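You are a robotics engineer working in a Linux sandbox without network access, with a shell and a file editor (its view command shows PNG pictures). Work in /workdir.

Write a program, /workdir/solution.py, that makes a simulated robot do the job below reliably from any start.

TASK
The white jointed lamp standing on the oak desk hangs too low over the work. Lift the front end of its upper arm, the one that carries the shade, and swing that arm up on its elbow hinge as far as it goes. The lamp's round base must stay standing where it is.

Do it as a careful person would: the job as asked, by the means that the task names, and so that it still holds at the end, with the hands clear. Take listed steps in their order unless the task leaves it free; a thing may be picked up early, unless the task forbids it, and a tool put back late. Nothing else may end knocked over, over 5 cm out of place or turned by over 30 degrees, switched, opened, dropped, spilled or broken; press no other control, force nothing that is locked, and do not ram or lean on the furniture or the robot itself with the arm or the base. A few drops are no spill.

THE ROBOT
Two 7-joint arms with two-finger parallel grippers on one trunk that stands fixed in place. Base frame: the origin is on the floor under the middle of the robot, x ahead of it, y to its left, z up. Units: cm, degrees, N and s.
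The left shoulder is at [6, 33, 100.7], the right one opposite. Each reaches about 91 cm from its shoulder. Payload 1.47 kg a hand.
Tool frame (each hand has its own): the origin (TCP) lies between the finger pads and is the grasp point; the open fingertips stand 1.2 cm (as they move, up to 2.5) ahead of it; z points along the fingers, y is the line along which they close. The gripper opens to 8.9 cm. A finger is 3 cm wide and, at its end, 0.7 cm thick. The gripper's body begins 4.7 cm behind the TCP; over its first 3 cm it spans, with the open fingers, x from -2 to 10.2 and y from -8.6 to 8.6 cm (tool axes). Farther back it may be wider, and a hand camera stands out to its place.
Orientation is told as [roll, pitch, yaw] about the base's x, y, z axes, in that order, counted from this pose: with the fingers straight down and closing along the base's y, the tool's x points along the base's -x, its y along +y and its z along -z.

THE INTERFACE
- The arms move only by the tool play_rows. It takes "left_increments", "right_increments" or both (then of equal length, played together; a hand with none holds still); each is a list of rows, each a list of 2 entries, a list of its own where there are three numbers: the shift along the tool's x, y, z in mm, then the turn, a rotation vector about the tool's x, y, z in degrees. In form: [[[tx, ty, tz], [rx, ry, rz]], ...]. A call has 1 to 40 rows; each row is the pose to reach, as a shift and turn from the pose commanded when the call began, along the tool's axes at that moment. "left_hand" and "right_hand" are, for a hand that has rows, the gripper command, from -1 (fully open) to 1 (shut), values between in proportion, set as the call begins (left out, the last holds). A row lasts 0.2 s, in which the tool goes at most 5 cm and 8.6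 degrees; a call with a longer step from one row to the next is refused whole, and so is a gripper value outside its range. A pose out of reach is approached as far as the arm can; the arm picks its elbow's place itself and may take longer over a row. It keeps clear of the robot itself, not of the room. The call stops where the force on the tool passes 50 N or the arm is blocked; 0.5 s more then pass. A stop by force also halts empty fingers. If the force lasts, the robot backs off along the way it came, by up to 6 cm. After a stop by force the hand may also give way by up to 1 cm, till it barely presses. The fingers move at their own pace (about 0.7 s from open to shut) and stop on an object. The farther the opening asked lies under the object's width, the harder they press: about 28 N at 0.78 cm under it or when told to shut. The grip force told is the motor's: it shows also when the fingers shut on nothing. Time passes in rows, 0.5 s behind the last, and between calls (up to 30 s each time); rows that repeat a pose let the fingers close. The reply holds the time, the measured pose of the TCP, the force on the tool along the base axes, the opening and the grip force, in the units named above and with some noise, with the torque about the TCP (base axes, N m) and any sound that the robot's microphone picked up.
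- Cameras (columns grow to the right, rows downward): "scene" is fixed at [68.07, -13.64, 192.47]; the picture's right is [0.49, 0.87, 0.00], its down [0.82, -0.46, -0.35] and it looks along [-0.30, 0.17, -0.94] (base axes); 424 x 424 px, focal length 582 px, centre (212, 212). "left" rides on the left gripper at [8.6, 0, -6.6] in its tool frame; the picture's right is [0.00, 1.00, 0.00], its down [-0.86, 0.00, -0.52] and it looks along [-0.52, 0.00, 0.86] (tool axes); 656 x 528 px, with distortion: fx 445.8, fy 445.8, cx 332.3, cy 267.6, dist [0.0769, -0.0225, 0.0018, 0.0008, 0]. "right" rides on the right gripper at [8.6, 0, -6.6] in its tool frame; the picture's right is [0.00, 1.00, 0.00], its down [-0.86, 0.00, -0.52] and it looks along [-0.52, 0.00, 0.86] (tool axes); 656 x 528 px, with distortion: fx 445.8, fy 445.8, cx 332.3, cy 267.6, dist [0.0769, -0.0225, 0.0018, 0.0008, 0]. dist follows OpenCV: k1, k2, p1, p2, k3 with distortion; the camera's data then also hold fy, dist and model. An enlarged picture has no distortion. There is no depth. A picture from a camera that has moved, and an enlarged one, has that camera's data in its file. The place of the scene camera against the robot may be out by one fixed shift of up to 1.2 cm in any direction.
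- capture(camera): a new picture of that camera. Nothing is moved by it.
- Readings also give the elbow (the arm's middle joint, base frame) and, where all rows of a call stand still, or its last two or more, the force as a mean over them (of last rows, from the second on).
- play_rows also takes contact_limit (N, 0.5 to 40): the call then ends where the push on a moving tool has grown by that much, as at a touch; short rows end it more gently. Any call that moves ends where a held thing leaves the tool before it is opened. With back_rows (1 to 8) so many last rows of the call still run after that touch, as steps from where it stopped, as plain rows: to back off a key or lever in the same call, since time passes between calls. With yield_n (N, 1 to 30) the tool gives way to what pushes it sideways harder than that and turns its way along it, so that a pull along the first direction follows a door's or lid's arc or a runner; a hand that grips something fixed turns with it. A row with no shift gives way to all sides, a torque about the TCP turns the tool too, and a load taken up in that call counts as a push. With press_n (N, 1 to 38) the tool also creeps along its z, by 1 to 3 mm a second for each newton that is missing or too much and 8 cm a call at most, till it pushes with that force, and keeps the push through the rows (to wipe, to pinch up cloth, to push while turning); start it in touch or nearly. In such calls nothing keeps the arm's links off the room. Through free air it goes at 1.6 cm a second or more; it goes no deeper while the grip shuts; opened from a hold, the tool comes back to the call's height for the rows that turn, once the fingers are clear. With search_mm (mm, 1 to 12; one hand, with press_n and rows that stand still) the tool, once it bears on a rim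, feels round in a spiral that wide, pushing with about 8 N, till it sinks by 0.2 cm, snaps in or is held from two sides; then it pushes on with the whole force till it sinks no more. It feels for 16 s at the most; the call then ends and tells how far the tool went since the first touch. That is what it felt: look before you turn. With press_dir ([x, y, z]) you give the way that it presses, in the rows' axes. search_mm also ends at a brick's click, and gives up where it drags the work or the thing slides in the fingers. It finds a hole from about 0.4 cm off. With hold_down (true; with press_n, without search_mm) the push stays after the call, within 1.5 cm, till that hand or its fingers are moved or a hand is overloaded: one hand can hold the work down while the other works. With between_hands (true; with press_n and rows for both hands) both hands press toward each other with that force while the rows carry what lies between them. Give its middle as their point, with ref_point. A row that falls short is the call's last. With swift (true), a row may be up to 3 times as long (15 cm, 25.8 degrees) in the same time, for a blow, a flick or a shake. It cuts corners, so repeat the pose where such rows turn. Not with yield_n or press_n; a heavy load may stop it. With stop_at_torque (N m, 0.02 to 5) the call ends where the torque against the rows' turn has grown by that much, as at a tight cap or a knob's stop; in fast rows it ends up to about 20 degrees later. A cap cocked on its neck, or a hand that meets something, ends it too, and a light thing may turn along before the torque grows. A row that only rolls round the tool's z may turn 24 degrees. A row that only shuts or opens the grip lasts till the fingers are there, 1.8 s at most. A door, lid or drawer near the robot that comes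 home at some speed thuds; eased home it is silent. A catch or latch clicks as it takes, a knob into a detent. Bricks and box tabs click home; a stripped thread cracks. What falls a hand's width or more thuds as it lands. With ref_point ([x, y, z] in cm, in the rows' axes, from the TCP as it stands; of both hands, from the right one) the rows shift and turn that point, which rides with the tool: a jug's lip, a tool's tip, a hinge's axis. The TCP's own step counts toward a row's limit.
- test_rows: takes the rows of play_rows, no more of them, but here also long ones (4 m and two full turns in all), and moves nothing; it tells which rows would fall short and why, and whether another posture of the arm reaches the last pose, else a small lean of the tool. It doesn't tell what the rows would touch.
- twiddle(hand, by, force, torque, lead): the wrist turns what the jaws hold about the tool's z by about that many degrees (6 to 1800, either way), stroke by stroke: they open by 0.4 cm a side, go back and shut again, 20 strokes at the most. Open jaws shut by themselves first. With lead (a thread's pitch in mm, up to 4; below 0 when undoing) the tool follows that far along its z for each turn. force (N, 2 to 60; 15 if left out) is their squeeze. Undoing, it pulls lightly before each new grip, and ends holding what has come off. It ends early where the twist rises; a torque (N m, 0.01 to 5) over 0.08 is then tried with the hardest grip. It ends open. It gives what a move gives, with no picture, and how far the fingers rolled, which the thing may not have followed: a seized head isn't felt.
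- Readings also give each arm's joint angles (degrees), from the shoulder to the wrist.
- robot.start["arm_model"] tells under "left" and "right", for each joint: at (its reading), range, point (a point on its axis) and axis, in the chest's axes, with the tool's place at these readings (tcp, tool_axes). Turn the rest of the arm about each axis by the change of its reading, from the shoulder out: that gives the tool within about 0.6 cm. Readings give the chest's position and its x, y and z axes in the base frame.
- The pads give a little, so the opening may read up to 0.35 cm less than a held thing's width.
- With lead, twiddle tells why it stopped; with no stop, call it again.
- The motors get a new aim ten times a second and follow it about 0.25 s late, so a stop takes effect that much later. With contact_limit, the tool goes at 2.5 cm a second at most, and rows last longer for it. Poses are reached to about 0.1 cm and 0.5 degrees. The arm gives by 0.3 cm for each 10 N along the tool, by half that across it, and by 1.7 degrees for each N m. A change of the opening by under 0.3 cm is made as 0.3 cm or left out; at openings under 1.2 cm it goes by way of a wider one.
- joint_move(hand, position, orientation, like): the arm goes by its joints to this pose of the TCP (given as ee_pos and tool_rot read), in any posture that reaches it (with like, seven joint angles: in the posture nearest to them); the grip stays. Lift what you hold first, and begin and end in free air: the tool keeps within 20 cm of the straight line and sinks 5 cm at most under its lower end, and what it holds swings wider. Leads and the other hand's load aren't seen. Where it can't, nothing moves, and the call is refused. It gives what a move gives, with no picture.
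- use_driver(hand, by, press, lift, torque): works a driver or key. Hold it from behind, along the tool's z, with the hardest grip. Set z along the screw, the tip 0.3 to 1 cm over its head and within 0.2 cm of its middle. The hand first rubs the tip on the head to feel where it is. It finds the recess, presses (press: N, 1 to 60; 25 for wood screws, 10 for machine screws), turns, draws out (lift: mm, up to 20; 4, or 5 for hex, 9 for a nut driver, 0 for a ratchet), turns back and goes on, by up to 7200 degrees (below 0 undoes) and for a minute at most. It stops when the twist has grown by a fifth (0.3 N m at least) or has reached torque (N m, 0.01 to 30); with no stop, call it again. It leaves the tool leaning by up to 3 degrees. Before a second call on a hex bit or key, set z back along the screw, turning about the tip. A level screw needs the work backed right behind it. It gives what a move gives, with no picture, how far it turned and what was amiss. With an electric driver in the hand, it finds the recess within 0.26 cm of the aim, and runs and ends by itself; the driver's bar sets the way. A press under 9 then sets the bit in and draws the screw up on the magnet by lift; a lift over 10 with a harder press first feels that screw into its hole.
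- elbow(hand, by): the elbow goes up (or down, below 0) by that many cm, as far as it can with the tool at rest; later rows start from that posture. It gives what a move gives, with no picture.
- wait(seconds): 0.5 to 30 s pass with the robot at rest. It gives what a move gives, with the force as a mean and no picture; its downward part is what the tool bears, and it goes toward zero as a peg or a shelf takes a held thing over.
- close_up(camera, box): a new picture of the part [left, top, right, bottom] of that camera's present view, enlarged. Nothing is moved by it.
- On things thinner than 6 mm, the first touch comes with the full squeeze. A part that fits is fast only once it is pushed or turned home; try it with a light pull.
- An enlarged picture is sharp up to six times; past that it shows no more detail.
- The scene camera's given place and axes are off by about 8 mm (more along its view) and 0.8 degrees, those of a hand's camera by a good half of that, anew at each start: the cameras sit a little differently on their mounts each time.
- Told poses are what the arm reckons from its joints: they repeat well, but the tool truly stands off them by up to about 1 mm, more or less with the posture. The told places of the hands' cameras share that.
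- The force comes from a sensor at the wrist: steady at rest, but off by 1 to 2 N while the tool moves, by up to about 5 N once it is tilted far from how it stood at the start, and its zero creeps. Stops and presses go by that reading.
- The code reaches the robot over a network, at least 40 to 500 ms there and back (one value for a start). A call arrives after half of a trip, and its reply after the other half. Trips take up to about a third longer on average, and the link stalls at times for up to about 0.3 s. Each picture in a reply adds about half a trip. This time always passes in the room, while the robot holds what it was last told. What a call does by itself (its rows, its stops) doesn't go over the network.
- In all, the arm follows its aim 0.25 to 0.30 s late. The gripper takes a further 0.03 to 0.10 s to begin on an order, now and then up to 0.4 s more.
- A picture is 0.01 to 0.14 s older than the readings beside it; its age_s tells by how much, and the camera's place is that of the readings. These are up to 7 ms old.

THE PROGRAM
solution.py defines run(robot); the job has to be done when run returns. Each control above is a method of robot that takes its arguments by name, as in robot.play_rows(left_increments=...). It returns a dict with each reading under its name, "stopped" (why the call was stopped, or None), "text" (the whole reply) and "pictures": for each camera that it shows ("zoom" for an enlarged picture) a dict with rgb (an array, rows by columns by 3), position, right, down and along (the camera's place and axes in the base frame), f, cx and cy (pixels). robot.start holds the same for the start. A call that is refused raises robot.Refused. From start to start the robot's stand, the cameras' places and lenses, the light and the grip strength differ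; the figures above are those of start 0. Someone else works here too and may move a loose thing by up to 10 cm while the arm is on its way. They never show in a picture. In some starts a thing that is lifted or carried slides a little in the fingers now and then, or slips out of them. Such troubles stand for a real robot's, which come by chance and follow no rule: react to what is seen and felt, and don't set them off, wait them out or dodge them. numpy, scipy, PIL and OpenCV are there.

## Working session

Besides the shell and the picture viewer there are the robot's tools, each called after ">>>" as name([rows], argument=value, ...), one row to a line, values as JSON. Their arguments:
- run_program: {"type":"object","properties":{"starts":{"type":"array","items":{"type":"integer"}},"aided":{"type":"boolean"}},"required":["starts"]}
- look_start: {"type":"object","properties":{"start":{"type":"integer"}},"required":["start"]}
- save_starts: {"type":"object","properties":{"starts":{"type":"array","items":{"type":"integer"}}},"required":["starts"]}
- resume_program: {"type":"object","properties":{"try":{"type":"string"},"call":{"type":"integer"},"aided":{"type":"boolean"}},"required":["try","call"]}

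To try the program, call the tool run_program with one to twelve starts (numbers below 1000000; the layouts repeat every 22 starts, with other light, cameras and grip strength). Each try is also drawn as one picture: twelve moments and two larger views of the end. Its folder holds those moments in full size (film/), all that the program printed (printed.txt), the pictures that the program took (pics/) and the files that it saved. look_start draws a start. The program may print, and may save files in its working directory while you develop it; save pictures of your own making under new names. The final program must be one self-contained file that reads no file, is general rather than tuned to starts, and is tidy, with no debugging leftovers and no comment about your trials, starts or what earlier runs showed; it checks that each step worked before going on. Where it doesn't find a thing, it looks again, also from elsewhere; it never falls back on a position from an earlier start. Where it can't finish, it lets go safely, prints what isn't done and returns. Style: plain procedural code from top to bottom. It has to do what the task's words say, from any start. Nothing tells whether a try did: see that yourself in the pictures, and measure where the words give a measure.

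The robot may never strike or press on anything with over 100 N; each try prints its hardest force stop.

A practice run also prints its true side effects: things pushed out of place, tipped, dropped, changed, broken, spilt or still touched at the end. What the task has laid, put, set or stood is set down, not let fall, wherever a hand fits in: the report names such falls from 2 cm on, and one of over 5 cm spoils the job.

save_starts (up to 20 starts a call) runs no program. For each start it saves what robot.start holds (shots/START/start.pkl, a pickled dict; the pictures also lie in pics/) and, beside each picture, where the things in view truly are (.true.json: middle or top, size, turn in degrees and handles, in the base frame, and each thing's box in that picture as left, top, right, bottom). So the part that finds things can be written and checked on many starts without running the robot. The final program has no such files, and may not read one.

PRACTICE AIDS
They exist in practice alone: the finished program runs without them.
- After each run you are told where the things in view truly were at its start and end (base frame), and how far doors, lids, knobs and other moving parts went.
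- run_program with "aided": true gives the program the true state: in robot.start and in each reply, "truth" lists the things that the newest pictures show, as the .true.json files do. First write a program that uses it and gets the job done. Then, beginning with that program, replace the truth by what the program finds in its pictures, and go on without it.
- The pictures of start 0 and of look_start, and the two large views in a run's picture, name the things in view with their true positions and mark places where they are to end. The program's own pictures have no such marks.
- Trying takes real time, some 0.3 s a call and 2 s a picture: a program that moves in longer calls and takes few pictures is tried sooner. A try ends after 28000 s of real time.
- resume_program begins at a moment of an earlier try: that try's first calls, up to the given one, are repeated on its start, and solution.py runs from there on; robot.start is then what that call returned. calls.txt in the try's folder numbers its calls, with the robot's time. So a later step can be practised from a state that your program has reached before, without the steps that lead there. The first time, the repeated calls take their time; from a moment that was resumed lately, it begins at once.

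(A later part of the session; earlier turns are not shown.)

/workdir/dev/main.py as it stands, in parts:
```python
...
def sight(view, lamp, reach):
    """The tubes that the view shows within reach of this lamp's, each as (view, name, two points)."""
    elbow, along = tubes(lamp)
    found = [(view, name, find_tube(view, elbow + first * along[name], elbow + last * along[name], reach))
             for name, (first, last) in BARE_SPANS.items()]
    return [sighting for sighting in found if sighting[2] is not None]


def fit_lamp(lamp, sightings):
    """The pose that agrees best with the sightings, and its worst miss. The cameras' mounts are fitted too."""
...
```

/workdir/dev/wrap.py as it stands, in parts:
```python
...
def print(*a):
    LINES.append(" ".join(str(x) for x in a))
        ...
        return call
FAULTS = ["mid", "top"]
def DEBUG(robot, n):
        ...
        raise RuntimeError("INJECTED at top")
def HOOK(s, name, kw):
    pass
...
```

```bash
cd /workdir && for s in 15 17; do echo == $s; grep -v -E '>> swing ([5-9]|1[0-6])\.' runs/015_start$s/log.txt | cut -c1-200; done
```

```text
== 15
1 cap left [('upper', -0.0, [70.9, 7.1, 112.7])]
2 cap right [('upper', -0.0, [70.9, 7.1, 112.7])]
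3 cap scene [('upper', -0.0, [70.9, 7.1, 112.7])]
5 play_ l 4.1 [30.15, 14.44, 139.08] [0.0, -22.0, -14.0] F [0.1, -0.1, -0.1] T [0.01, 0.01, 0.0] 8.88 0.1 None [50, -18, -1, 65, -14, 115, -153]
7 play_ r 7.1 [29.63, -12.58, 139.42] [-0.2, -23.6, 24.9] F [0.0, -0.5, -0.7] T [0.13, -0.05, 0.02] 8.88 0.0 None [43, -20, 4, 66, -8, 111, -163]
8 cap left [('upper', -0.0, [70.9, 7.1, 112.7])]
9 cap right [('upper', -0.0, [70.9, 7.1, 112.7])]
10 cap scene [('upper', -0.0, [70.9, 7.1, 112.7])]
   >> found 69.78 6.91 113.90 229.70 11.18 -3.20 68.00 5.00 78.00
11 cap right [('upper', -0.0, [70.9, 7.1, 112.7])]
13 play_ l 12.6 [49.75, 18.51, 122.64] [-43.4, -15.5, 1.3] F [-0.1, -0.6, 0.6] T [0.11, 0.0, 0.02] 8.88 0.1 None [64, -29, -47, 107, 18, 68, -173]
14 cap left [('upper', -0.0, [70.9, 7.1, 112.7]), ('lower', 0.1, [70.0, 6.0, 82.7])]
15 joint l 16.7 [54.53, 21.4, 118.66] [90.0, -9.9, -130.3] F [-0.4, -0.7, 0.1] T [-0.01, 0.01, 0.12] 8.88 0.0 None [-6, -28, 6, 141, 116, 47, -22]
16 cap left [('upper', -0.0, [70.9, 7.1, 112.7]), ('lower', 0.1, [70.0, 6.0, 82.7])]
18 test_rows every row is in reach
20 play_ l 21.7 [51.9, -1.52, 116.55] [90.1, -11.6, -130.6] F [-0.1, -0.4, -0.2] T [-0.04, -0.01, 0.05] 5.29 0.0 None [-5, -18, 39, 128, 162, 26, -51]
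21 cap right [('upper', -0.0, [70.9, 7.1, 112.7]), ('lower', 0.1, [70.0, 6.0, 82.7])]
   >> base 0.03
22 cap left [('upper', -0.0, [70.9, 7.1, 112.7]), ('lower', 0.1, [70.0, 6.0, 82.7])]
24 play_ l 27.8 [58.92, -7.52, 116.61] [90.0, -10.9, -130.2] F [0.0, -0.4, 0.1] T [-0.01, 0.01, 0.04] 5.29 0.1 None [-7, 6, 45, 108, 175, 21, -78]
25 cap right [('upper', -0.0, [70.9, 7.1, 112.7]), ('lower', 0.1, [70.0, 6.0, 82.7])]
   >> base 0.16
   >> measured 71.21 7.09 112.72 229.66 11.30 -2.88 9.00 0.05
27 play_ l 32.0 [58.88, -7.51, 116.45] [89.9, -11.0, -130.2] F [-0.81, -1.2, -0.1] T [-0.05, 0.01, 0.21] 1.11 26.4 None [-7, 6, 46, 108, 175, 21, -78]
   >> swing 1.00 1.22 0.15 0.00 0.45 0.00 1.46 -5.52 0.55 1.11
   >> swing 2.00 2.13 0.08 -0.18 0.43 -0.02 2.60 -10.49 0.46 1.11
   >> swing 3.00 2.08 0.14 -0.28 0.68 0.24 1.75 -9.97 0.46 1.11
   >> swing 4.00 2.10 0.07 -0.44 0.67 0.23 2.60 -10.38 -0.04 1.11
   >> swing 17.00 1.95 -0.02 0.33 -0.40 -0.04 9.47 -10.10 0.67 1.08
   >> swing 18.00 2.11 0.06 0.35 -0.17 0.19 9.65 -10.50 0.49 1.11
   >> ease 1.58 -0.11 8.85 -8.68 0.13
   >> ease 1.18 -0.26 8.91 -7.40 0.06
   >> ease 0.76 -0.27 7.45 -5.25 0.10
70 play_ l 79.0 [60.16, -6.03, 121.97] [89.9, -28.5, -130.1] F [0.21, -0.73, -0.87] T [-0.04, -0.03, 0.13] 5.37 0.0 None [-10, 5, 47, 100, 167, 13, -52]
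   >> open 0.14
72 play_ l 81.6 [60.18, -6.02, 121.94] [89.9, -28.5, -130.1] F [-0.2, -0.92, 0.05] T [-0.02, 0.0, 0.15] 5.37 0.1 None [-10, 5, 47, 100, 167, 13, -52]
74 play_ l 85.0 [44.74, 6.9, 121.78] [89.9, -28.6, -130.1] F [-0.1, -0.8, 0.0] T [-0.03, -0.02, 0.1] 5.37 0.0 None [7, -42, 23, 142, 137, 22, -5]
Attempt 1 given up: INJECTED mid-swing
75 joint l 89.0 [29.34, 12.7, 131.91] [-0.2, 0.1, 0.1] F [0.0, -0.6, 0.4] T [0.08, -0.01, 0.01] 5.37 0.0 None [46, -10, -4, 65, -1, 125, -138]
76 joint r 90.3 [28.58, -14.51, 131.95] [0.0, -0.3, -0.1] F [-0.2, -0.4, 0.3] T [0.06, -0.01, 0.01] 8.88 0.1 None [38, -14, 1, 68, 0, 125, -141]
77 cap left [('upper', 18.3, [70.9, 7.1, 112.7])]
78 cap right [('upper', 18.3, [70.9, 7.1, 112.7])]
79 cap scene [('upper', 18.3, [70.9, 7.1, 112.7])]
81 play_ l 94.5 [30.12, 14.38, 139.15] [0.4, -22.3, -14.7] F [0.2, -0.8, 0.1] T [0.09, 0.01, 0.04] 5.37 0.1 None [49, -18, 0, 65, -14, 114, -153]
83 play_ r 97.5 [29.61, -12.49, 139.42] [0.1, -23.8, 25.0] F [-0.2, -0.3, -1.0] T [0.09, -0.09, 0.01] 8.88 0.0 None [43, -20, 3, 67, -8, 110, -163]
84 cap left [('upper', 18.3, [70.9, 7.1, 112.7])]
85 cap right [('upper', 18.3, [70.9, 7.1, 112.7])]
86 cap scene [('upper', 18.3, [70.9, 7.1, 112.7])]
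   >> found 69.76 6.90 113.95 231.90 29.07 -3.12 68.00 4.00 78.00
87 cap right [('upper', 18.3, [70.9, 7.1, 112.7])]
89 play_ l 103.4 [49.3, 17.73, 122.58] [-43.6, -15.6, 3.3] F [-0.6, -0.7, 0.6] T [0.11, -0.05, 0.08] 5.37 0.1 None [58, -28, -42, 109, 20, 66, -172]
90 cap left [('upper', 18.3, [70.9, 7.1, 112.7]), ('lower', 0.0, [70.0, 6.0, 82.7])]
91 joint l 107.5 [53.98, 20.66, 118.58] [89.9, -10.3, -128.0] F [-0.3, -1.0, 0.0] T [-0.02, -0.01, 0.15] 5.37 0.0 None [-5, -30, 8, 142, 120, 43, -23]
92 cap left [('upper', 18.3, [70.9, 7.1, 112.7]), ('lower', 0.0, [70.0, 6.0, 82.7])]
94 test_rows every row is in reach
96 play_ l 112.5 [53.43, -0.55, 122.29] [90.0, -29.1, -128.6] F [-0.3, -1.1, 0.1] T [0.0, 0.01, 0.14] 5.37 0.0 None [-3, -17, 35, 119, 156, 18, -28]
97 cap right [('upper', 18.3, [70.9, 7.1, 112.7]), ('lower', 0.0, [70.0, 6.0, 82.7])]
   >> base 0.10
98 cap left [('upper', 18.3, [70.9, 7.1, 112.7]), ('lower', 0.0, [70.0, 6.0, 82.7])]
100 play_ l 118.7 [60.49, -6.12, 122.25] [90.2, -29.2, -129.5] F [-0.2, -1.1, 0.1] T [-0.01, 0.0, 0.15] 5.37 0.1 None [-6, 5, 43, 99, 169, 13, -54]
101 cap right [('upper', 18.3, [70.9, 7.1, 112.7]), ('lower', 0.0, [70.0, 6.0, 82.7])]
   >> base 0.11
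   >> measured 71.19 7.06 112.73 230.77 29.36 -2.93 9.00 0.04
103 play_ l 122.7 [60.46, -6.19, 122.2] [89.9, -29.4, -129.5] F [-0.69, -2.12, 0.19] T [0.02, -0.09, 0.04] 1.08 26.6 None [-5, 5, 43, 98, 169, 12, -54]
   >> swing 1.00 1.03 0.28 0.00 0.83 0.00 -1.16 -3.88 0.23 1.11
   >> swing 2.00 2.12 0.28 -0.33 1.18 0.35 5.28 -9.43 0.49 1.11
   >> swing 3.00 2.08 0.23 -0.67 1.35 0.53 5.77 -9.48 -0.02 1.11
   >> swing 4.00 2.08 0.19 -0.94 1.50 0.50 5.93 -9.74 0.18 1.11
   >> swing 17.00 1.76 -0.01 0.11 -0.14 -0.10 12.88 -9.08 0.32 1.08
   >> swing 18.00 1.95 -0.02 0.12 -0.17 -0.04 11.65 -10.07 0.42 1.08
   >> swing 19.00 2.00 0.05 0.14 -0.00 0.13 12.08 -10.04 0.24 1.08
   >> swing 20.00 1.94 0.04 0.09 0.04 0.20 12.59 -9.75 -0.37 1.08
   >> swing 21.00 1.88 0.02 0.04 0.04 0.19 12.78 -9.49 -0.16 1.08
   >> swing 22.00 2.01 0.12 0.01 0.35 0.43 14.01 -9.71 -0.05 1.08
   >> swing 23.00 2.09 0.24 -0.14 0.85 0.83 15.02 -9.53 0.25 1.11
   >> swing 24.00 2.35 0.36 -0.42 1.51 1.47 17.00 -10.21 0.50 1.11
   >> ease 2.24 0.33 15.80 -9.82 0.16
   >> ease 1.97 0.03 14.68 -9.96 0.15
   >> ease 1.89 -0.07 13.46 -10.07 0.14
   >> ease 1.72 -0.20 12.51 -9.81 0.09
   >> ease 1.45 -0.19 11.95 -8.43 0.61
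   >> ease 0.79 -0.44 11.76 -6.31 -0.45
164 play_ l 189.0 [63.34, -2.7, 127.78] [90.3, -50.2, -129.8] F [-0.01, -0.83, -0.7] T [-0.01, 0.0, 0.1] 5.32 0.1 None [-16, 8, 54, 89, 148, 5, -14]
   >> open 0.46
166 play_ l 191.6 [63.34, -2.69, 127.78] [90.2, -50.3, -129.7] F [-0.19, -0.92, 0.24] T [-0.01, 0.01, 0.12] 5.32 0.1 None [-16, 8, 54, 89, 148, 4, -14]
168 play_ l 195.0 [47.75, 10.01, 127.76] [90.4, -50.3, -129.8] F [-0.1, -1.3, 0.2] T [-0.02, 0.01, 0.14] 5.32 0.0 None [-9, -43, 27, 136, 118, 31, 39]
170 cap left [('upper', 40.0, [70.8, 7.1, 112.7]), ('lower', 0.0, [69.9, 5.9, 82.7])]
   >> end 50.30 51.29
Attempt 2 given up: INJECTED at top
171 joint l 200.7 [29.42, 12.68, 131.94] [-0.2, -0.2, -0.2] F [0.0, -0.2, 0.5] T [0.01, -0.01, 0.0] 5.32 0.0 None [45, -11, -3, 65, -1, 125, -139]
172 joint r 202.0 [28.63, -14.48, 131.84] [0.2, -0.1, -0.2] F [0.1, -0.3, 0.4] T [0.06, 0.03, 0.02] 8.88 0.0 None [38, -14, 1, 69, 0, 125, -141]
173 cap left [('upper', 40.0, [70.8, 7.1, 112.7])]
174 cap right [('upper', 40.0, [70.8, 7.1, 112.7])]
175 cap scene [('upper', 40.0, [70.8, 7.1, 112.7])]
177 play_ l 206.4 [30.16, 14.39, 139.09] [0.0, -21.7, -14.4] F [0.4, -0.2, 0.2] T [0.01, 0.06, 0.0] 5.32 0.1 None [48, -18, 1, 64, -13, 115, -154]
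179 play_ r 209.6 [29.53, -12.46, 139.44] [-0.2, -24.0, 25.4] F [-0.7, -0.9, -0.2] T [0.14, -0.1, 0.02] 8.88 0.1 None [43, -20, 3, 67, -8, 110, -163]
180 cap left [('upper', 40.0, [70.8, 7.1, 112.7])]
181 cap right [('upper', 40.0, [70.8, 7.1, 112.7])]
182 cap scene [('upper', 40.0, [70.8, 7.1, 112.7])]
   >> found 69.74 6.90 114.00 230.72 51.34 -3.25 68.00 6.00 77.00
183 cap right [('upper', 40.0, [70.8, 7.1, 112.7])]
185 play_ l 215.2 [49.51, 18.26, 122.68] [-43.6, -15.8, 2.1] F [0.0, -0.4, 0.5] T [0.08, 0.01, 0.0] 5.32 0.2 None [60, -28, -44, 108, 20, 67, -173]
186 cap left [('upper', 40.0, [70.8, 7.1, 112.7]), ('lower', 0.0, [69.9, 5.9, 82.7])]
187 joint l 219.3 [53.99, 20.97, 118.75] [90.1, -10.0, -129.3] F [-0.1, -0.8, 0.1] T [-0.02, 0.01, 0.09] 5.32 0.0 None [-6, -30, 7, 142, 118, 45, -23]
188 cap left [('upper', 40.0, [70.8, 7.1, 112.7]), ('lower', 0.0, [69.9, 5.9, 82.7])]
190 test_rows every row is in reach
192 play_ l 224.3 [56.51, 3.42, 127.93] [89.8, -51.3, -129.9] F [0.2, -0.7, 0.3] T [0.0, 0.03, 0.05] 5.32 0.0 None [6, -15, 23, 113, 130, 16, 16]
193 cap right [('upper', 40.0, [70.8, 7.1, 112.7]), ('lower', 0.0, [69.9, 5.9, 82.7])]
   >> base 0.01
194 cap left [('upper', 40.0, [70.8, 7.1, 112.7]), ('lower', 0.0, [69.9, 5.9, 82.7])]
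196 play_ l 230.2 [63.39, -2.35, 127.88] [90.2, -51.6, -129.8] F [0.0, -0.7, 0.2] T [-0.01, 0.02, 0.07] 5.32 0.1 None [7, 5, 28, 91, 140, 7, -1]
197 cap right [('upper', 40.0, [70.8, 7.1, 112.7]), ('lower', 0.0, [69.9, 5.9, 82.7])]
   >> base 0.13
   >> measured 71.20 6.99 112.66 230.07 51.42 -3.12 9.00 0.07
199 play_ l 234.2 [63.33, -2.42, 127.83] [90.0, -51.4, -129.8] F [-1.28, -2.11, 0.18] T [0.13, 0.03, 0.18] 1.11 26.8 None [7, 5, 28, 91, 139, 7, 0]
   >> swing 1.00 0.98 0.33 0.00 0.99 0.00 0.17 -3.35 -0.22 1.11
   >> swing 2.00 1.50 0.51 -0.40 1.93 0.94 5.45 -5.05 0.45 1.11
204 cap right [('upper', 40.0, [71.2, 7.4, 112.8]), ('lower', -0.0, [70.0, 6.0, 82.8])]
   >> swing 3.00 1.81 0.35 -1.01 2.05 1.06 8.73 -7.52 0.61 1.11
207 cap right [('upper', 40.0, [71.3, 7.6, 112.8]), ('lower', -0.0, [70.0, 6.1, 82.8])]
   >> swing 4.00 2.23 0.57 -1.43 3.14 1.68 13.22 -8.53 0.61 1.11
210 cap right [('upper', 40.0, [71.5, 7.8, 112.8]), ('lower', -0.0, [70.0, 6.1, 82.9])]
   >> ease 2.18 0.61 12.20 -8.06 0.52
   >> ease 1.87 0.21 11.60 -8.53 0.76
   >> ease 1.73 0.01 10.26 -8.80 0.38
   >> ease 1.47 -0.16 8.95 -8.35 0.38
   >> ease 1.38 -0.17 7.59 -7.96 0.41
   >> ease 1.31 -0.25 6.68 -7.98 0.21
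   >> ease 1.31 -0.17 6.23 -7.58 0.43
   >> ease 0.99 -0.41 5.27 -7.15 1.10
227 play_ l 261.1 [63.43, -2.35, 127.85] [90.1, -49.8, -129.9] F [0.04, -1.26, -0.95] T [-0.01, 0.02, 0.09] 5.37 0.1 None [7, 5, 28, 91, 139, 7, -2]
   >> open -0.00
229 play_ l 263.7 [63.43, -2.35, 127.86] [90.1, -49.8, -129.9] F [0.14, -0.92, 0.32] T [0.01, 0.04, 0.1] 5.37 0.1 None [7, 5, 28, 91, 139, 7, -2]
231 play_ l 267.7 [48.05, 10.5, 127.91] [90.2, -49.8, -129.9] F [0.1, -0.9, 0.4] T [0.01, 0.04, 0.08] 5.37 0.0 None [13, -37, 12, 133, 118, 19, 28]
233 cap left [('upper', 40.0, [70.9, 7.1, 112.7]), ('lower', 0.0, [69.9, 5.9, 82.7])]
   >> end 49.80 51.39
234 cap right [('upper', 40.0, [70.9, 7.1, 112.7]), ('lower', 0.0, [69.9, 5.9, 82.7])]
   >> base 0.02
Done: the upper arm is up at its stop, and the base stands where it stood.
== 17
1 cap left [('upper', -0.0, [70.9, 7.1, 112.7])]
2 cap right [('upper', -0.0, [70.9, 7.1, 112.7])]
3 cap scene [('upper', -0.0, [70.9, 7.1, 112.7])]
5 play_ l 3.6 [30.09, 14.76, 138.67] [0.0, -19.4, -12.4] F [0.2, -0.1, 0.1] T [0.01, 0.03, 0.0] 8.88 0.0 None [38, -17, 5, 62, -9, 117, -155]
7 play_ r 6.5 [29.41, -12.52, 139.03] [-0.2, -21.6, 25.2] F [-0.5, -0.2, 0.0] T [0.03, -0.07, -0.01] 8.88 0.1 None [42, -18, 4, 65, -7, 113, -163]
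8 cap left [('upper', -0.0, [70.9, 7.1, 112.7])]
9 cap right [('upper', -0.0, [70.9, 7.1, 112.7])]
10 cap scene [('upper', -0.0, [70.9, 7.1, 112.7])]
   >> found 71.39 7.21 111.89 228.26 12.94 -3.73 69.00 5.00 75.00
11 cap right [('upper', -0.0, [70.9, 7.1, 112.7])]
13 play_ l 11.9 [51.8, 19.26, 120.61] [-43.4, -15.5, -0.5] F [0.2, 0.5, 0.7] T [0.03, 0.05, -0.03] 8.88 0.1 None [73, -29, -56, 106, 16, 67, -175]
14 cap left [('upper', -0.0, [70.9, 7.1, 112.7]), ('lower', 0.1, [70.0, 6.0, 82.7])]
15 joint l 16.2 [54.34, 21.98, 118.45] [89.9, -10.3, -131.6] F [0.4, -0.3, 0.9] T [0.09, 0.11, 0.01] 8.88 0.0 None [-17, -28, 12, 142, 115, 54, -19]
16 cap left [('upper', -0.0, [70.9, 7.1, 112.7]), ('lower', 0.1, [70.0, 6.0, 82.7])]
18 test_rows every row is in reach
20 play_ l 20.9 [51.53, -1.36, 116.51] [90.0, -11.7, -130.4] F [0.4, -0.3, 0.7] T [0.07, 0.09, 0.0] 5.28 0.0 None [-14, -22, 47, 129, 160, 28, -44]
21 cap right [('upper', -0.0, [70.9, 7.1, 112.7]), ('lower', 0.1, [70.0, 6.0, 82.7])]
   >> base 0.07
22 cap left [('upper', -0.0, [70.9, 7.1, 112.7]), ('lower', 0.1, [70.0, 6.0, 82.7])]
24 play_ l 26.9 [58.77, -7.47, 116.6] [90.0, -11.6, -130.1] F [0.6, -1.1, 1.0] T [0.12, 0.12, 0.06] 5.28 0.1 None [-7, 5, 45, 108, 175, 22, -77]
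25 cap right [('upper', -0.0, [70.9, 7.1, 112.7]), ('lower', 0.1, [70.0, 6.0, 82.7])]
   >> base 0.18
   >> measured 71.00 7.22 112.55 230.02 11.59 -3.30 9.00 0.05
27 play_ l 31.5 [58.77, -7.48, 116.46] [89.9, -11.5, -130.1] F [-0.59, -1.3, 0.68] T [0.13, 0.05, -0.03] 1.12 26.8 None [-7, 5, 46, 108, 175, 22, -77]
   >> swing 1.00 2.15 0.12 0.00 0.36 0.00 1.96 -10.42 -0.01 1.12
   >> swing 2.00 2.19 0.13 -0.14 0.54 0.18 2.24 -10.57 0.05 1.12
   >> swing 3.00 2.21 0.05 -0.30 0.46 0.11 2.75 -11.06 0.14 1.12
   >> swing 4.00 2.20 -0.20 -0.37 -0.24 -0.69 4.30 -12.30 0.57 1.12
   >> swing 17.00 2.05 0.05 -0.06 0.21 0.17 7.93 -10.25 0.66 1.12
   >> swing 18.00 1.82 -0.03 -0.12 0.02 -0.02 8.57 -9.51 0.23 1.12
   >> ease 1.39 -0.24 9.01 -8.35 0.16
   >> ease 0.93 -0.21 7.97 -5.84 0.52
68 play_ l 73.9 [60.11, -5.87, 122.01] [90.0, -29.0, -130.0] F [0.69, -0.32, 0.24] T [0.07, 0.1, -0.01] 5.36 0.2 None [-10, 4, 47, 100, 167, 13, -52]
   >> open 0.03
70 play_ l 76.4 [60.11, -5.87, 122.03] [90.0, -29.0, -130.0] F [0.63, -0.4, 0.91] T [0.09, 0.12, -0.07] 5.36 0.1 None [-10, 4, 47, 100, 167, 13, -52]
72 play_ l 79.5 [44.64, 6.98, 121.86] [90.0, -29.1, -130.0] F [0.4, -0.3, 1.0] T [0.1, 0.12, 0.01] 5.36 0.1 None [8, -42, 23, 142, 138, 21, -5]
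Attempt 1 given up: INJECTED mid-swing
73 joint l 83.4 [30.54, 9.97, 131.88] [0.1, 0.1, -0.2] F [0.7, 0.0, 0.2] T [-0.02, 0.09, 0.01] 5.36 0.1 None [36, -5, 6, 59, 1, 126, -138]
74 joint r 84.7 [29.52, -12.48, 131.86] [0.1, 0.0, -0.1] F [0.3, -0.1, -0.1] T [0.02, 0.02, 0.02] 8.88 0.0 None [38, -10, 2, 65, 1, 125, -139]
75 cap left [('upper', 18.3, [71.0, 7.1, 112.7])]
76 cap right [('upper', 18.3, [71.0, 7.1, 112.7])]
77 cap scene [('upper', 18.3, [71.0, 7.1, 112.7])]
79 play_ l 88.5 [30.06, 14.71, 138.57] [0.2, -19.5, -12.4] F [0.7, 0.5, 0.5] T [-0.06, 0.11, -0.03] 5.36 0.0 None [37, -17, 6, 63, -9, 117, -155]
81 play_ r 91.4 [29.5, -12.52, 139.0] [-0.1, -21.4, 25.3] F [-0.2, -0.3, -0.4] T [0.04, -0.07, 0.0] 8.88 0.1 None [42, -18, 4, 65, -7, 113, -163]
82 cap left [('upper', 18.3, [71.0, 7.1, 112.7])]
83 cap right [('upper', 18.3, [71.0, 7.1, 112.7])]
84 cap scene [('upper', 18.3, [71.0, 7.1, 112.7])]
   >> found 71.20 7.06 111.97 232.51 29.73 -3.36 69.00 5.00 75.00
85 cap right [('upper', 18.3, [71.0, 7.1, 112.7])]
87 play_ l 96.9 [50.72, 17.62, 120.59] [-43.7, -15.6, 3.8] F [0.7, 0.0, 0.5] T [0.05, 0.09, -0.07] 5.36 0.0 None [56, -25, -42, 111, 24, 63, -176]
88 cap left [('upper', 18.3, [71.0, 7.1, 112.7]), ('lower', 0.0, [70.0, 6.0, 82.7])]
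89 joint l 100.9 [53.35, 20.59, 118.38] [90.0, -9.9, -127.5] F [0.7, -0.2, 0.9] T [0.09, 0.13, -0.03] 5.36 0.0 None [1, -31, 3, 143, 121, 40, -26]
90 cap left [('upper', 18.3, [71.0, 7.1, 112.7]), ('lower', 0.0, [70.0, 6.0, 82.7])]
92 test_rows every row is in reach
94 play_ l 105.6 [53.36, -0.5, 122.3] [89.9, -29.8, -128.1] F [0.8, -0.5, 1.1] T [0.11, 0.14, 0.0] 5.36 0.0 None [2, -16, 32, 119, 159, 16, -31]
95 cap right [('upper', 18.3, [71.0, 7.1, 112.7]), ('lower', 0.0, [70.0, 6.0, 82.7])]
   >> base 0.19
96 cap left [('upper', 18.3, [71.0, 7.1, 112.7]), ('lower', 0.0, [70.0, 6.0, 82.7])]
98 play_ l 111.4 [60.49, -6.19, 122.19] [89.9, -29.8, -128.3] F [0.6, -0.4, 1.1] T [0.11, 0.13, -0.01] 5.36 0.0 None [-1, 5, 38, 98, 174, 12, -57]
99 cap right [('upper', 18.3, [71.0, 7.1, 112.7]), ('lower', 0.0, [70.0, 6.0, 82.7])]
   >> base 0.22
   >> measured 71.00 7.07 112.57 231.67 29.69 -3.30 9.00 0.05
101 play_ l 115.2 [60.46, -6.2, 122.2] [90.0, -29.6, -128.3] F [0.47, -0.48, 1.18] T [0.15, 0.01, -0.09] 1.08 28.1 None [-1, 5, 38, 98, 174, 12, -57]
   >> swing 1.00 1.36 0.38 0.00 1.14 0.00 -0.69 -5.01 -0.36 1.12
   >> swing 2.00 2.15 0.31 -0.46 1.37 0.23 5.43 -9.45 0.12 1.12
   >> swing 3.00 2.12 0.21 -0.82 1.44 0.30 5.64 -9.80 0.25 1.12
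   >> swing 4.00 2.13 0.08 -1.07 1.30 0.04 6.89 -10.55 0.04 1.08
   >> swing 17.00 1.99 0.05 -0.56 0.70 0.19 10.41 -9.94 0.45 1.08
   >> swing 18.00 2.03 0.11 -0.62 0.95 0.40 11.03 -9.87 0.14 1.08
   >> swing 19.00 1.95 -0.00 -0.75 0.74 0.16 11.42 -10.02 0.50 1.08
   >> swing 20.00 2.04 0.07 -0.75 0.97 0.31 12.28 -10.11 -0.14 1.08
   >> swing 21.00 2.02 0.00 -0.83 0.84 0.11 12.32 -10.36 0.25 1.08
   >> swing 22.00 2.04 0.04 -0.83 0.95 0.10 13.03 -10.29 0.58 1.08
   >> swing 23.00 2.11 0.12 -0.88 1.25 0.36 14.00 -10.18 0.37 1.08
   >> swing 24.00 2.23 0.27 -1.03 1.83 0.94 15.11 -10.05 0.33 1.12
   >> swing 25.00 2.49 0.41 -1.35 2.57 1.61 17.37 -10.70 0.34 1.12
   >> ease 2.37 0.36 16.28 -10.32 0.08
   >> ease 2.17 0.12 16.03 -10.50 0.20
   >> ease 2.06 -0.09 15.01 -11.00 0.52
   >> ease 1.83 -0.25 13.75 -10.66 0.45
   >> ease 1.86 -0.27 13.41 -10.92 0.48
   >> ease 1.98 -0.23 14.27 -11.29 0.52
   >> ease 1.26 -0.31 14.09 -8.02 0.70
   >> ease 1.00 -0.34 13.11 -6.85 0.44
168 play_ l 183.2 [63.26, -2.75, 127.78] [90.3, -50.2, -128.5] F [0.76, 0.04, -0.4] T [0.08, 0.11, 0.03] 5.32 0.1 None [-10, 8, 47, 89, 153, 4, -18]
   >> open -0.02
170 play_ l 185.8 [63.29, -2.71, 127.76] [90.2, -50.3, -128.4] F [0.66, -0.32, 1.0] T [0.09, 0.11, -0.01] 5.32 0.1 None [-10, 8, 47, 89, 153, 4, -18]
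172 play_ l 188.9 [47.56, 9.81, 127.74] [90.3, -50.4, -128.4] F [1.1, -0.2, 0.4] T [0.06, 0.06, -0.09] 5.28 0.1 None [-2, -41, 24, 135, 120, 24, 35]
174 cap left [('upper', 40.0, [70.9, 7.1, 112.7]), ('lower', 0.0, [69.9, 6.0, 82.7])]
   >> end 50.30 51.90
Attempt 2 given up: INJECTED at top
Attempt 3 given up: it found no way there; nothing moved
176 joint l 194.4 [30.46, 10.02, 131.86] [-0.2, 0.1, -0.1] F [0.4, 0.3, 0.0] T [-0.03, 0.05, 0.0] 5.32 0.1 None [30, -6, 11, 60, 2, 125, -138]
177 joint r 195.7 [29.51, -12.46, 131.87] [-0.1, -0.2, 0.1] F [0.4, -0.4, 0.4] T [0.07, 0.05, 0.01] 8.88 0.1 None [38, -10, 3, 65, 0, 125, -140]
178 cap left [('upper', 40.0, [70.9, 7.1, 112.7])]
179 cap right [('upper', 40.0, [70.9, 7.1, 112.7])]
180 cap scene [('upper', 40.0, [70.9, 7.1, 112.7])]
182 play_ l 200.2 [30.13, 14.64, 138.67] [0.3, -19.4, -12.4] F [0.4, 0.4, 0.1] T [-0.04, 0.06, -0.03] 5.32 0.1 None [38, -16, 6, 62, -10, 117, -155]
184 play_ r 203.1 [29.55, -12.54, 139.04] [0.1, -21.5, 24.7] F [-0.6, -0.3, 0.0] T [0.04, -0.1, 0.01] 8.88 0.1 None [42, -18, 4, 65, -7, 113, -163]
185 cap left [('upper', 40.0, [70.9, 7.1, 112.7])]
186 cap right [('upper', 40.0, [70.9, 7.1, 112.7])]
187 cap scene [('upper', 40.0, [70.9, 7.1, 112.7])]
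   >> found 71.12 7.07 112.05 230.50 52.12 -3.36 69.00 5.00 75.00
188 cap right [('upper', 40.0, [70.9, 7.1, 112.7])]
190 play_ l 208.5 [51.02, 18.32, 120.81] [-43.7, -15.8, 1.7] F [0.3, 0.0, -0.1] T [0.0, 0.03, -0.03] 5.32 0.0 None [64, -27, -49, 109, 20, 65, -175]
191 cap left [('upper', 40.0, [70.9, 7.1, 112.7]), ('lower', 0.0, [69.9, 6.0, 82.7])]
192 joint l 212.5 [53.9, 21.06, 118.38] [90.1, -9.9, -129.6] F [0.5, -0.3, 0.7] T [0.08, 0.09, -0.01] 5.32 0.1 None [-6, -29, 6, 142, 118, 46, -23]
193 cap left [('upper', 40.0, [70.9, 7.1, 112.7]), ('lower', 0.0, [69.9, 6.0, 82.7])]
195 test_rows every row is in reach
197 play_ l 217.8 [56.4, 3.72, 127.84] [89.9, -51.8, -129.5] F [0.8, -0.5, 0.5] T [0.08, 0.07, -0.03] 5.32 0.0 None [6, -16, 23, 114, 131, 16, 16]
198 cap right [('upper', 40.0, [70.9, 7.1, 112.7]), ('lower', 0.0, [69.9, 6.0, 82.7])]
   >> base 0.01
199 cap left [('upper', 40.0, [70.9, 7.1, 112.7]), ('lower', 0.0, [69.9, 6.0, 82.7])]
201 play_ l 223.7 [63.41, -2.3, 127.81] [89.9, -51.8, -129.5] F [0.7, 0.1, 0.9] T [0.09, 0.11, -0.08] 5.32 0.1 None [6, 5, 29, 91, 140, 7, -1]
202 cap right [('upper', 40.0, [70.9, 7.1, 112.7]), ('lower', 0.0, [69.9, 6.0, 82.7])]
   >> base 0.08
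   >> measured 71.04 7.01 112.47 230.41 51.92 -3.44 9.00 0.03
204 play_ l 227.6 [63.38, -2.32, 127.74] [89.9, -51.8, -129.5] F [-0.12, -0.51, 0.76] T [0.37, -0.03, 0.01] 1.12 27.9 None [6, 5, 29, 91, 140, 7, -1]
   >> swing 1.00 1.03 0.49 0.00 1.46 0.00 1.62 -2.80 0.10 1.12
   >> swing 2.00 2.01 0.65 -0.59 2.55 1.08 8.53 -6.95 0.56 1.12
209 cap right [('upper', 40.0, [71.2, 7.4, 112.8]), ('lower', -0.0, [70.0, 6.0, 82.8])]
   >> swing 3.00 2.02 0.53 -1.37 2.96 1.49 10.14 -7.65 0.40 1.12
212 cap right [('upper', 40.0, [71.3, 7.6, 112.8]), ('lower', -0.0, [70.0, 6.1, 82.8])]
   >> ease 1.81 0.42 9.38 -7.15 0.40
   >> ease 1.58 0.20 7.93 -7.06 0.89
   >> ease 1.35 -0.07 6.61 -7.28 0.68
   >> ease 1.24 -0.22 5.79 -7.49 0.55
   >> ease 1.21 -0.17 4.68 -7.11 -0.05
   >> ease 1.05 -0.27 4.18 -6.76 0.08
   >> ease -0.17 -0.17 3.20 -0.01 -0.08
227 play_ l 249.7 [63.27, -2.48, 127.73] [90.1, -50.2, -129.5] F [0.73, -0.21, 0.61] T [0.11, 0.13, -0.02] 5.32 0.0 None [7, 5, 28, 91, 142, 7, -4]
   >> open 0.05
229 play_ l 252.2 [63.28, -2.48, 127.73] [90.1, -50.2, -129.5] F [0.75, -0.24, 0.75] T [0.1, 0.12, -0.04] 5.32 0.0 None [7, 5, 28, 91, 142, 7, -4]
231 play_ l 255.3 [47.86, 10.3, 127.64] [90.1, -50.3, -129.5] F [1.1, -0.9, 0.2] T [0.04, 0.03, 0.0] 5.32 0.1 None [14, -37, 12, 133, 120, 18, 27]
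233 cap left [('upper', 40.0, [70.9, 7.1, 112.7]), ('lower', 0.0, [70.0, 6.0, 82.7])]
   >> end 50.20 52.08
234 cap right [('upper', 40.0, [70.9, 7.1, 112.7]), ('lower', 0.0, [70.0, 6.0, 82.7])]
   >> base 0.01
Done: the upper arm is up at its stop, and the base stands where it stood.
```

View /workdir/runs/015_start17/film.png

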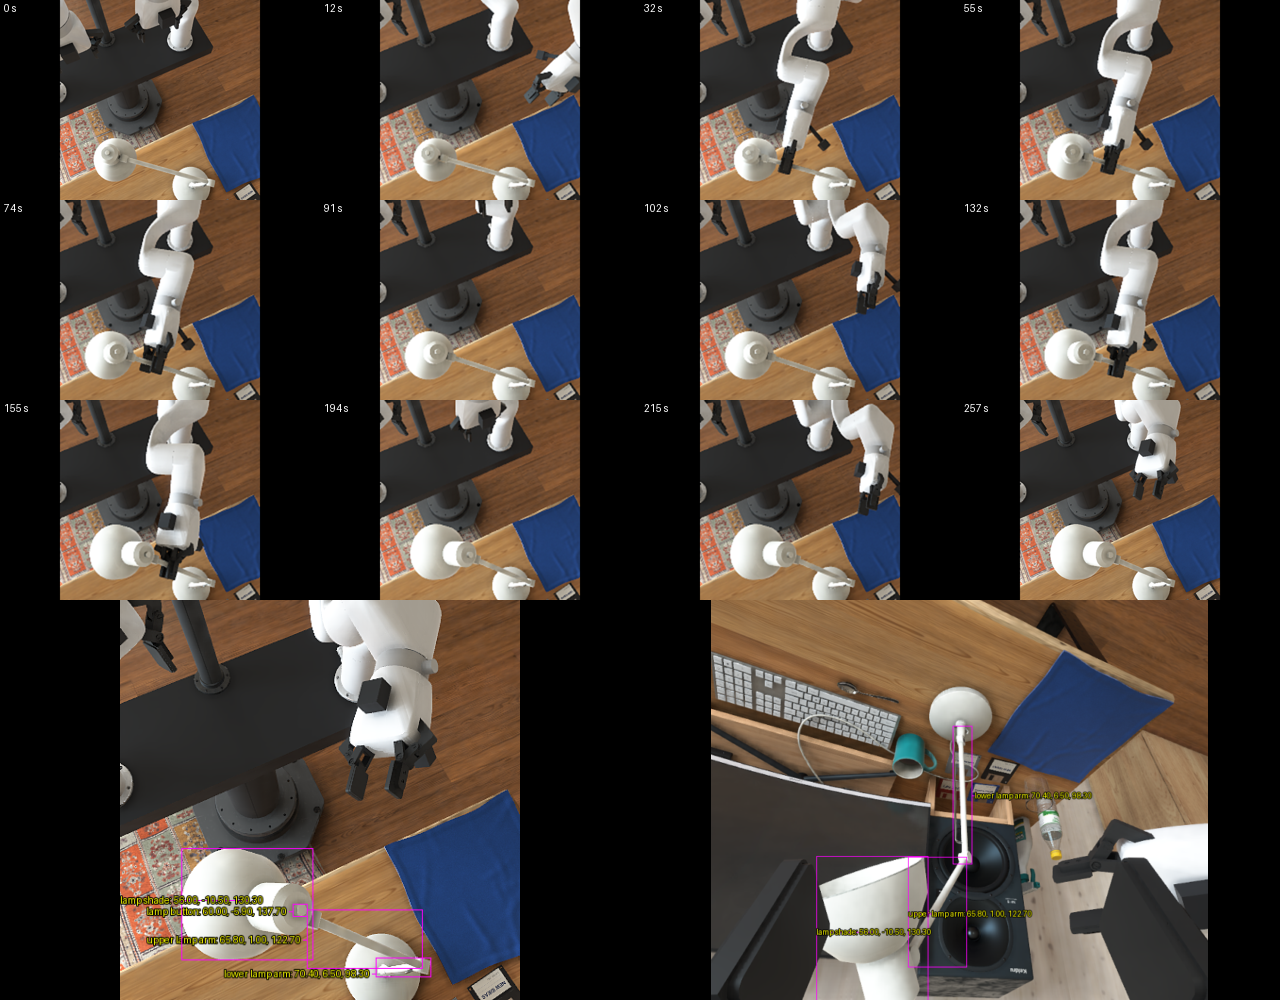

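```bash
cd /workdir && cp dev/wrap.py dev/wrap_mid.py && python3 - <<'E'
w=open('dev/wrap.py').read()
w=w.replace('FAULTS = ["mid", "top"]','FAULTS = []')
w=w.replace('def HOOK(s, name, kw):','''_fb, _gl = find_bases, guess_lamp
LOOKS = [0]
def find_bases(views):
    LOOKS[0] += 1
    b = _fb(views)
    print("   look", LOOKS[0], [x.tolist() for x in b])
    return [] if LOOKS[0] == 1 else b
def guess_lamp(views, base):
    score, lamp = _gl(views, base)
    l = lamp
    for reach in (3, 1):
        sg = sight(views[0], l, reach) + sight(views[1], l, reach)
        l, miss = fit_lamp(l, sg)
    print("      base", base.tolist(), "score %.2f" % score, "n", len(sg), "miss %.2f" % miss, np.round(l, 1).tolist())
    return (score if LOOKS[0] >= 9 else 0), lamp
def HOOK(s, name, kw):''')
open('dev/wrap_search.py','w').write(w)
E
cat dev/main.py dev/wrap_search.py > solution.py; python3 -c "import solution"
```

```text
(no output)
```

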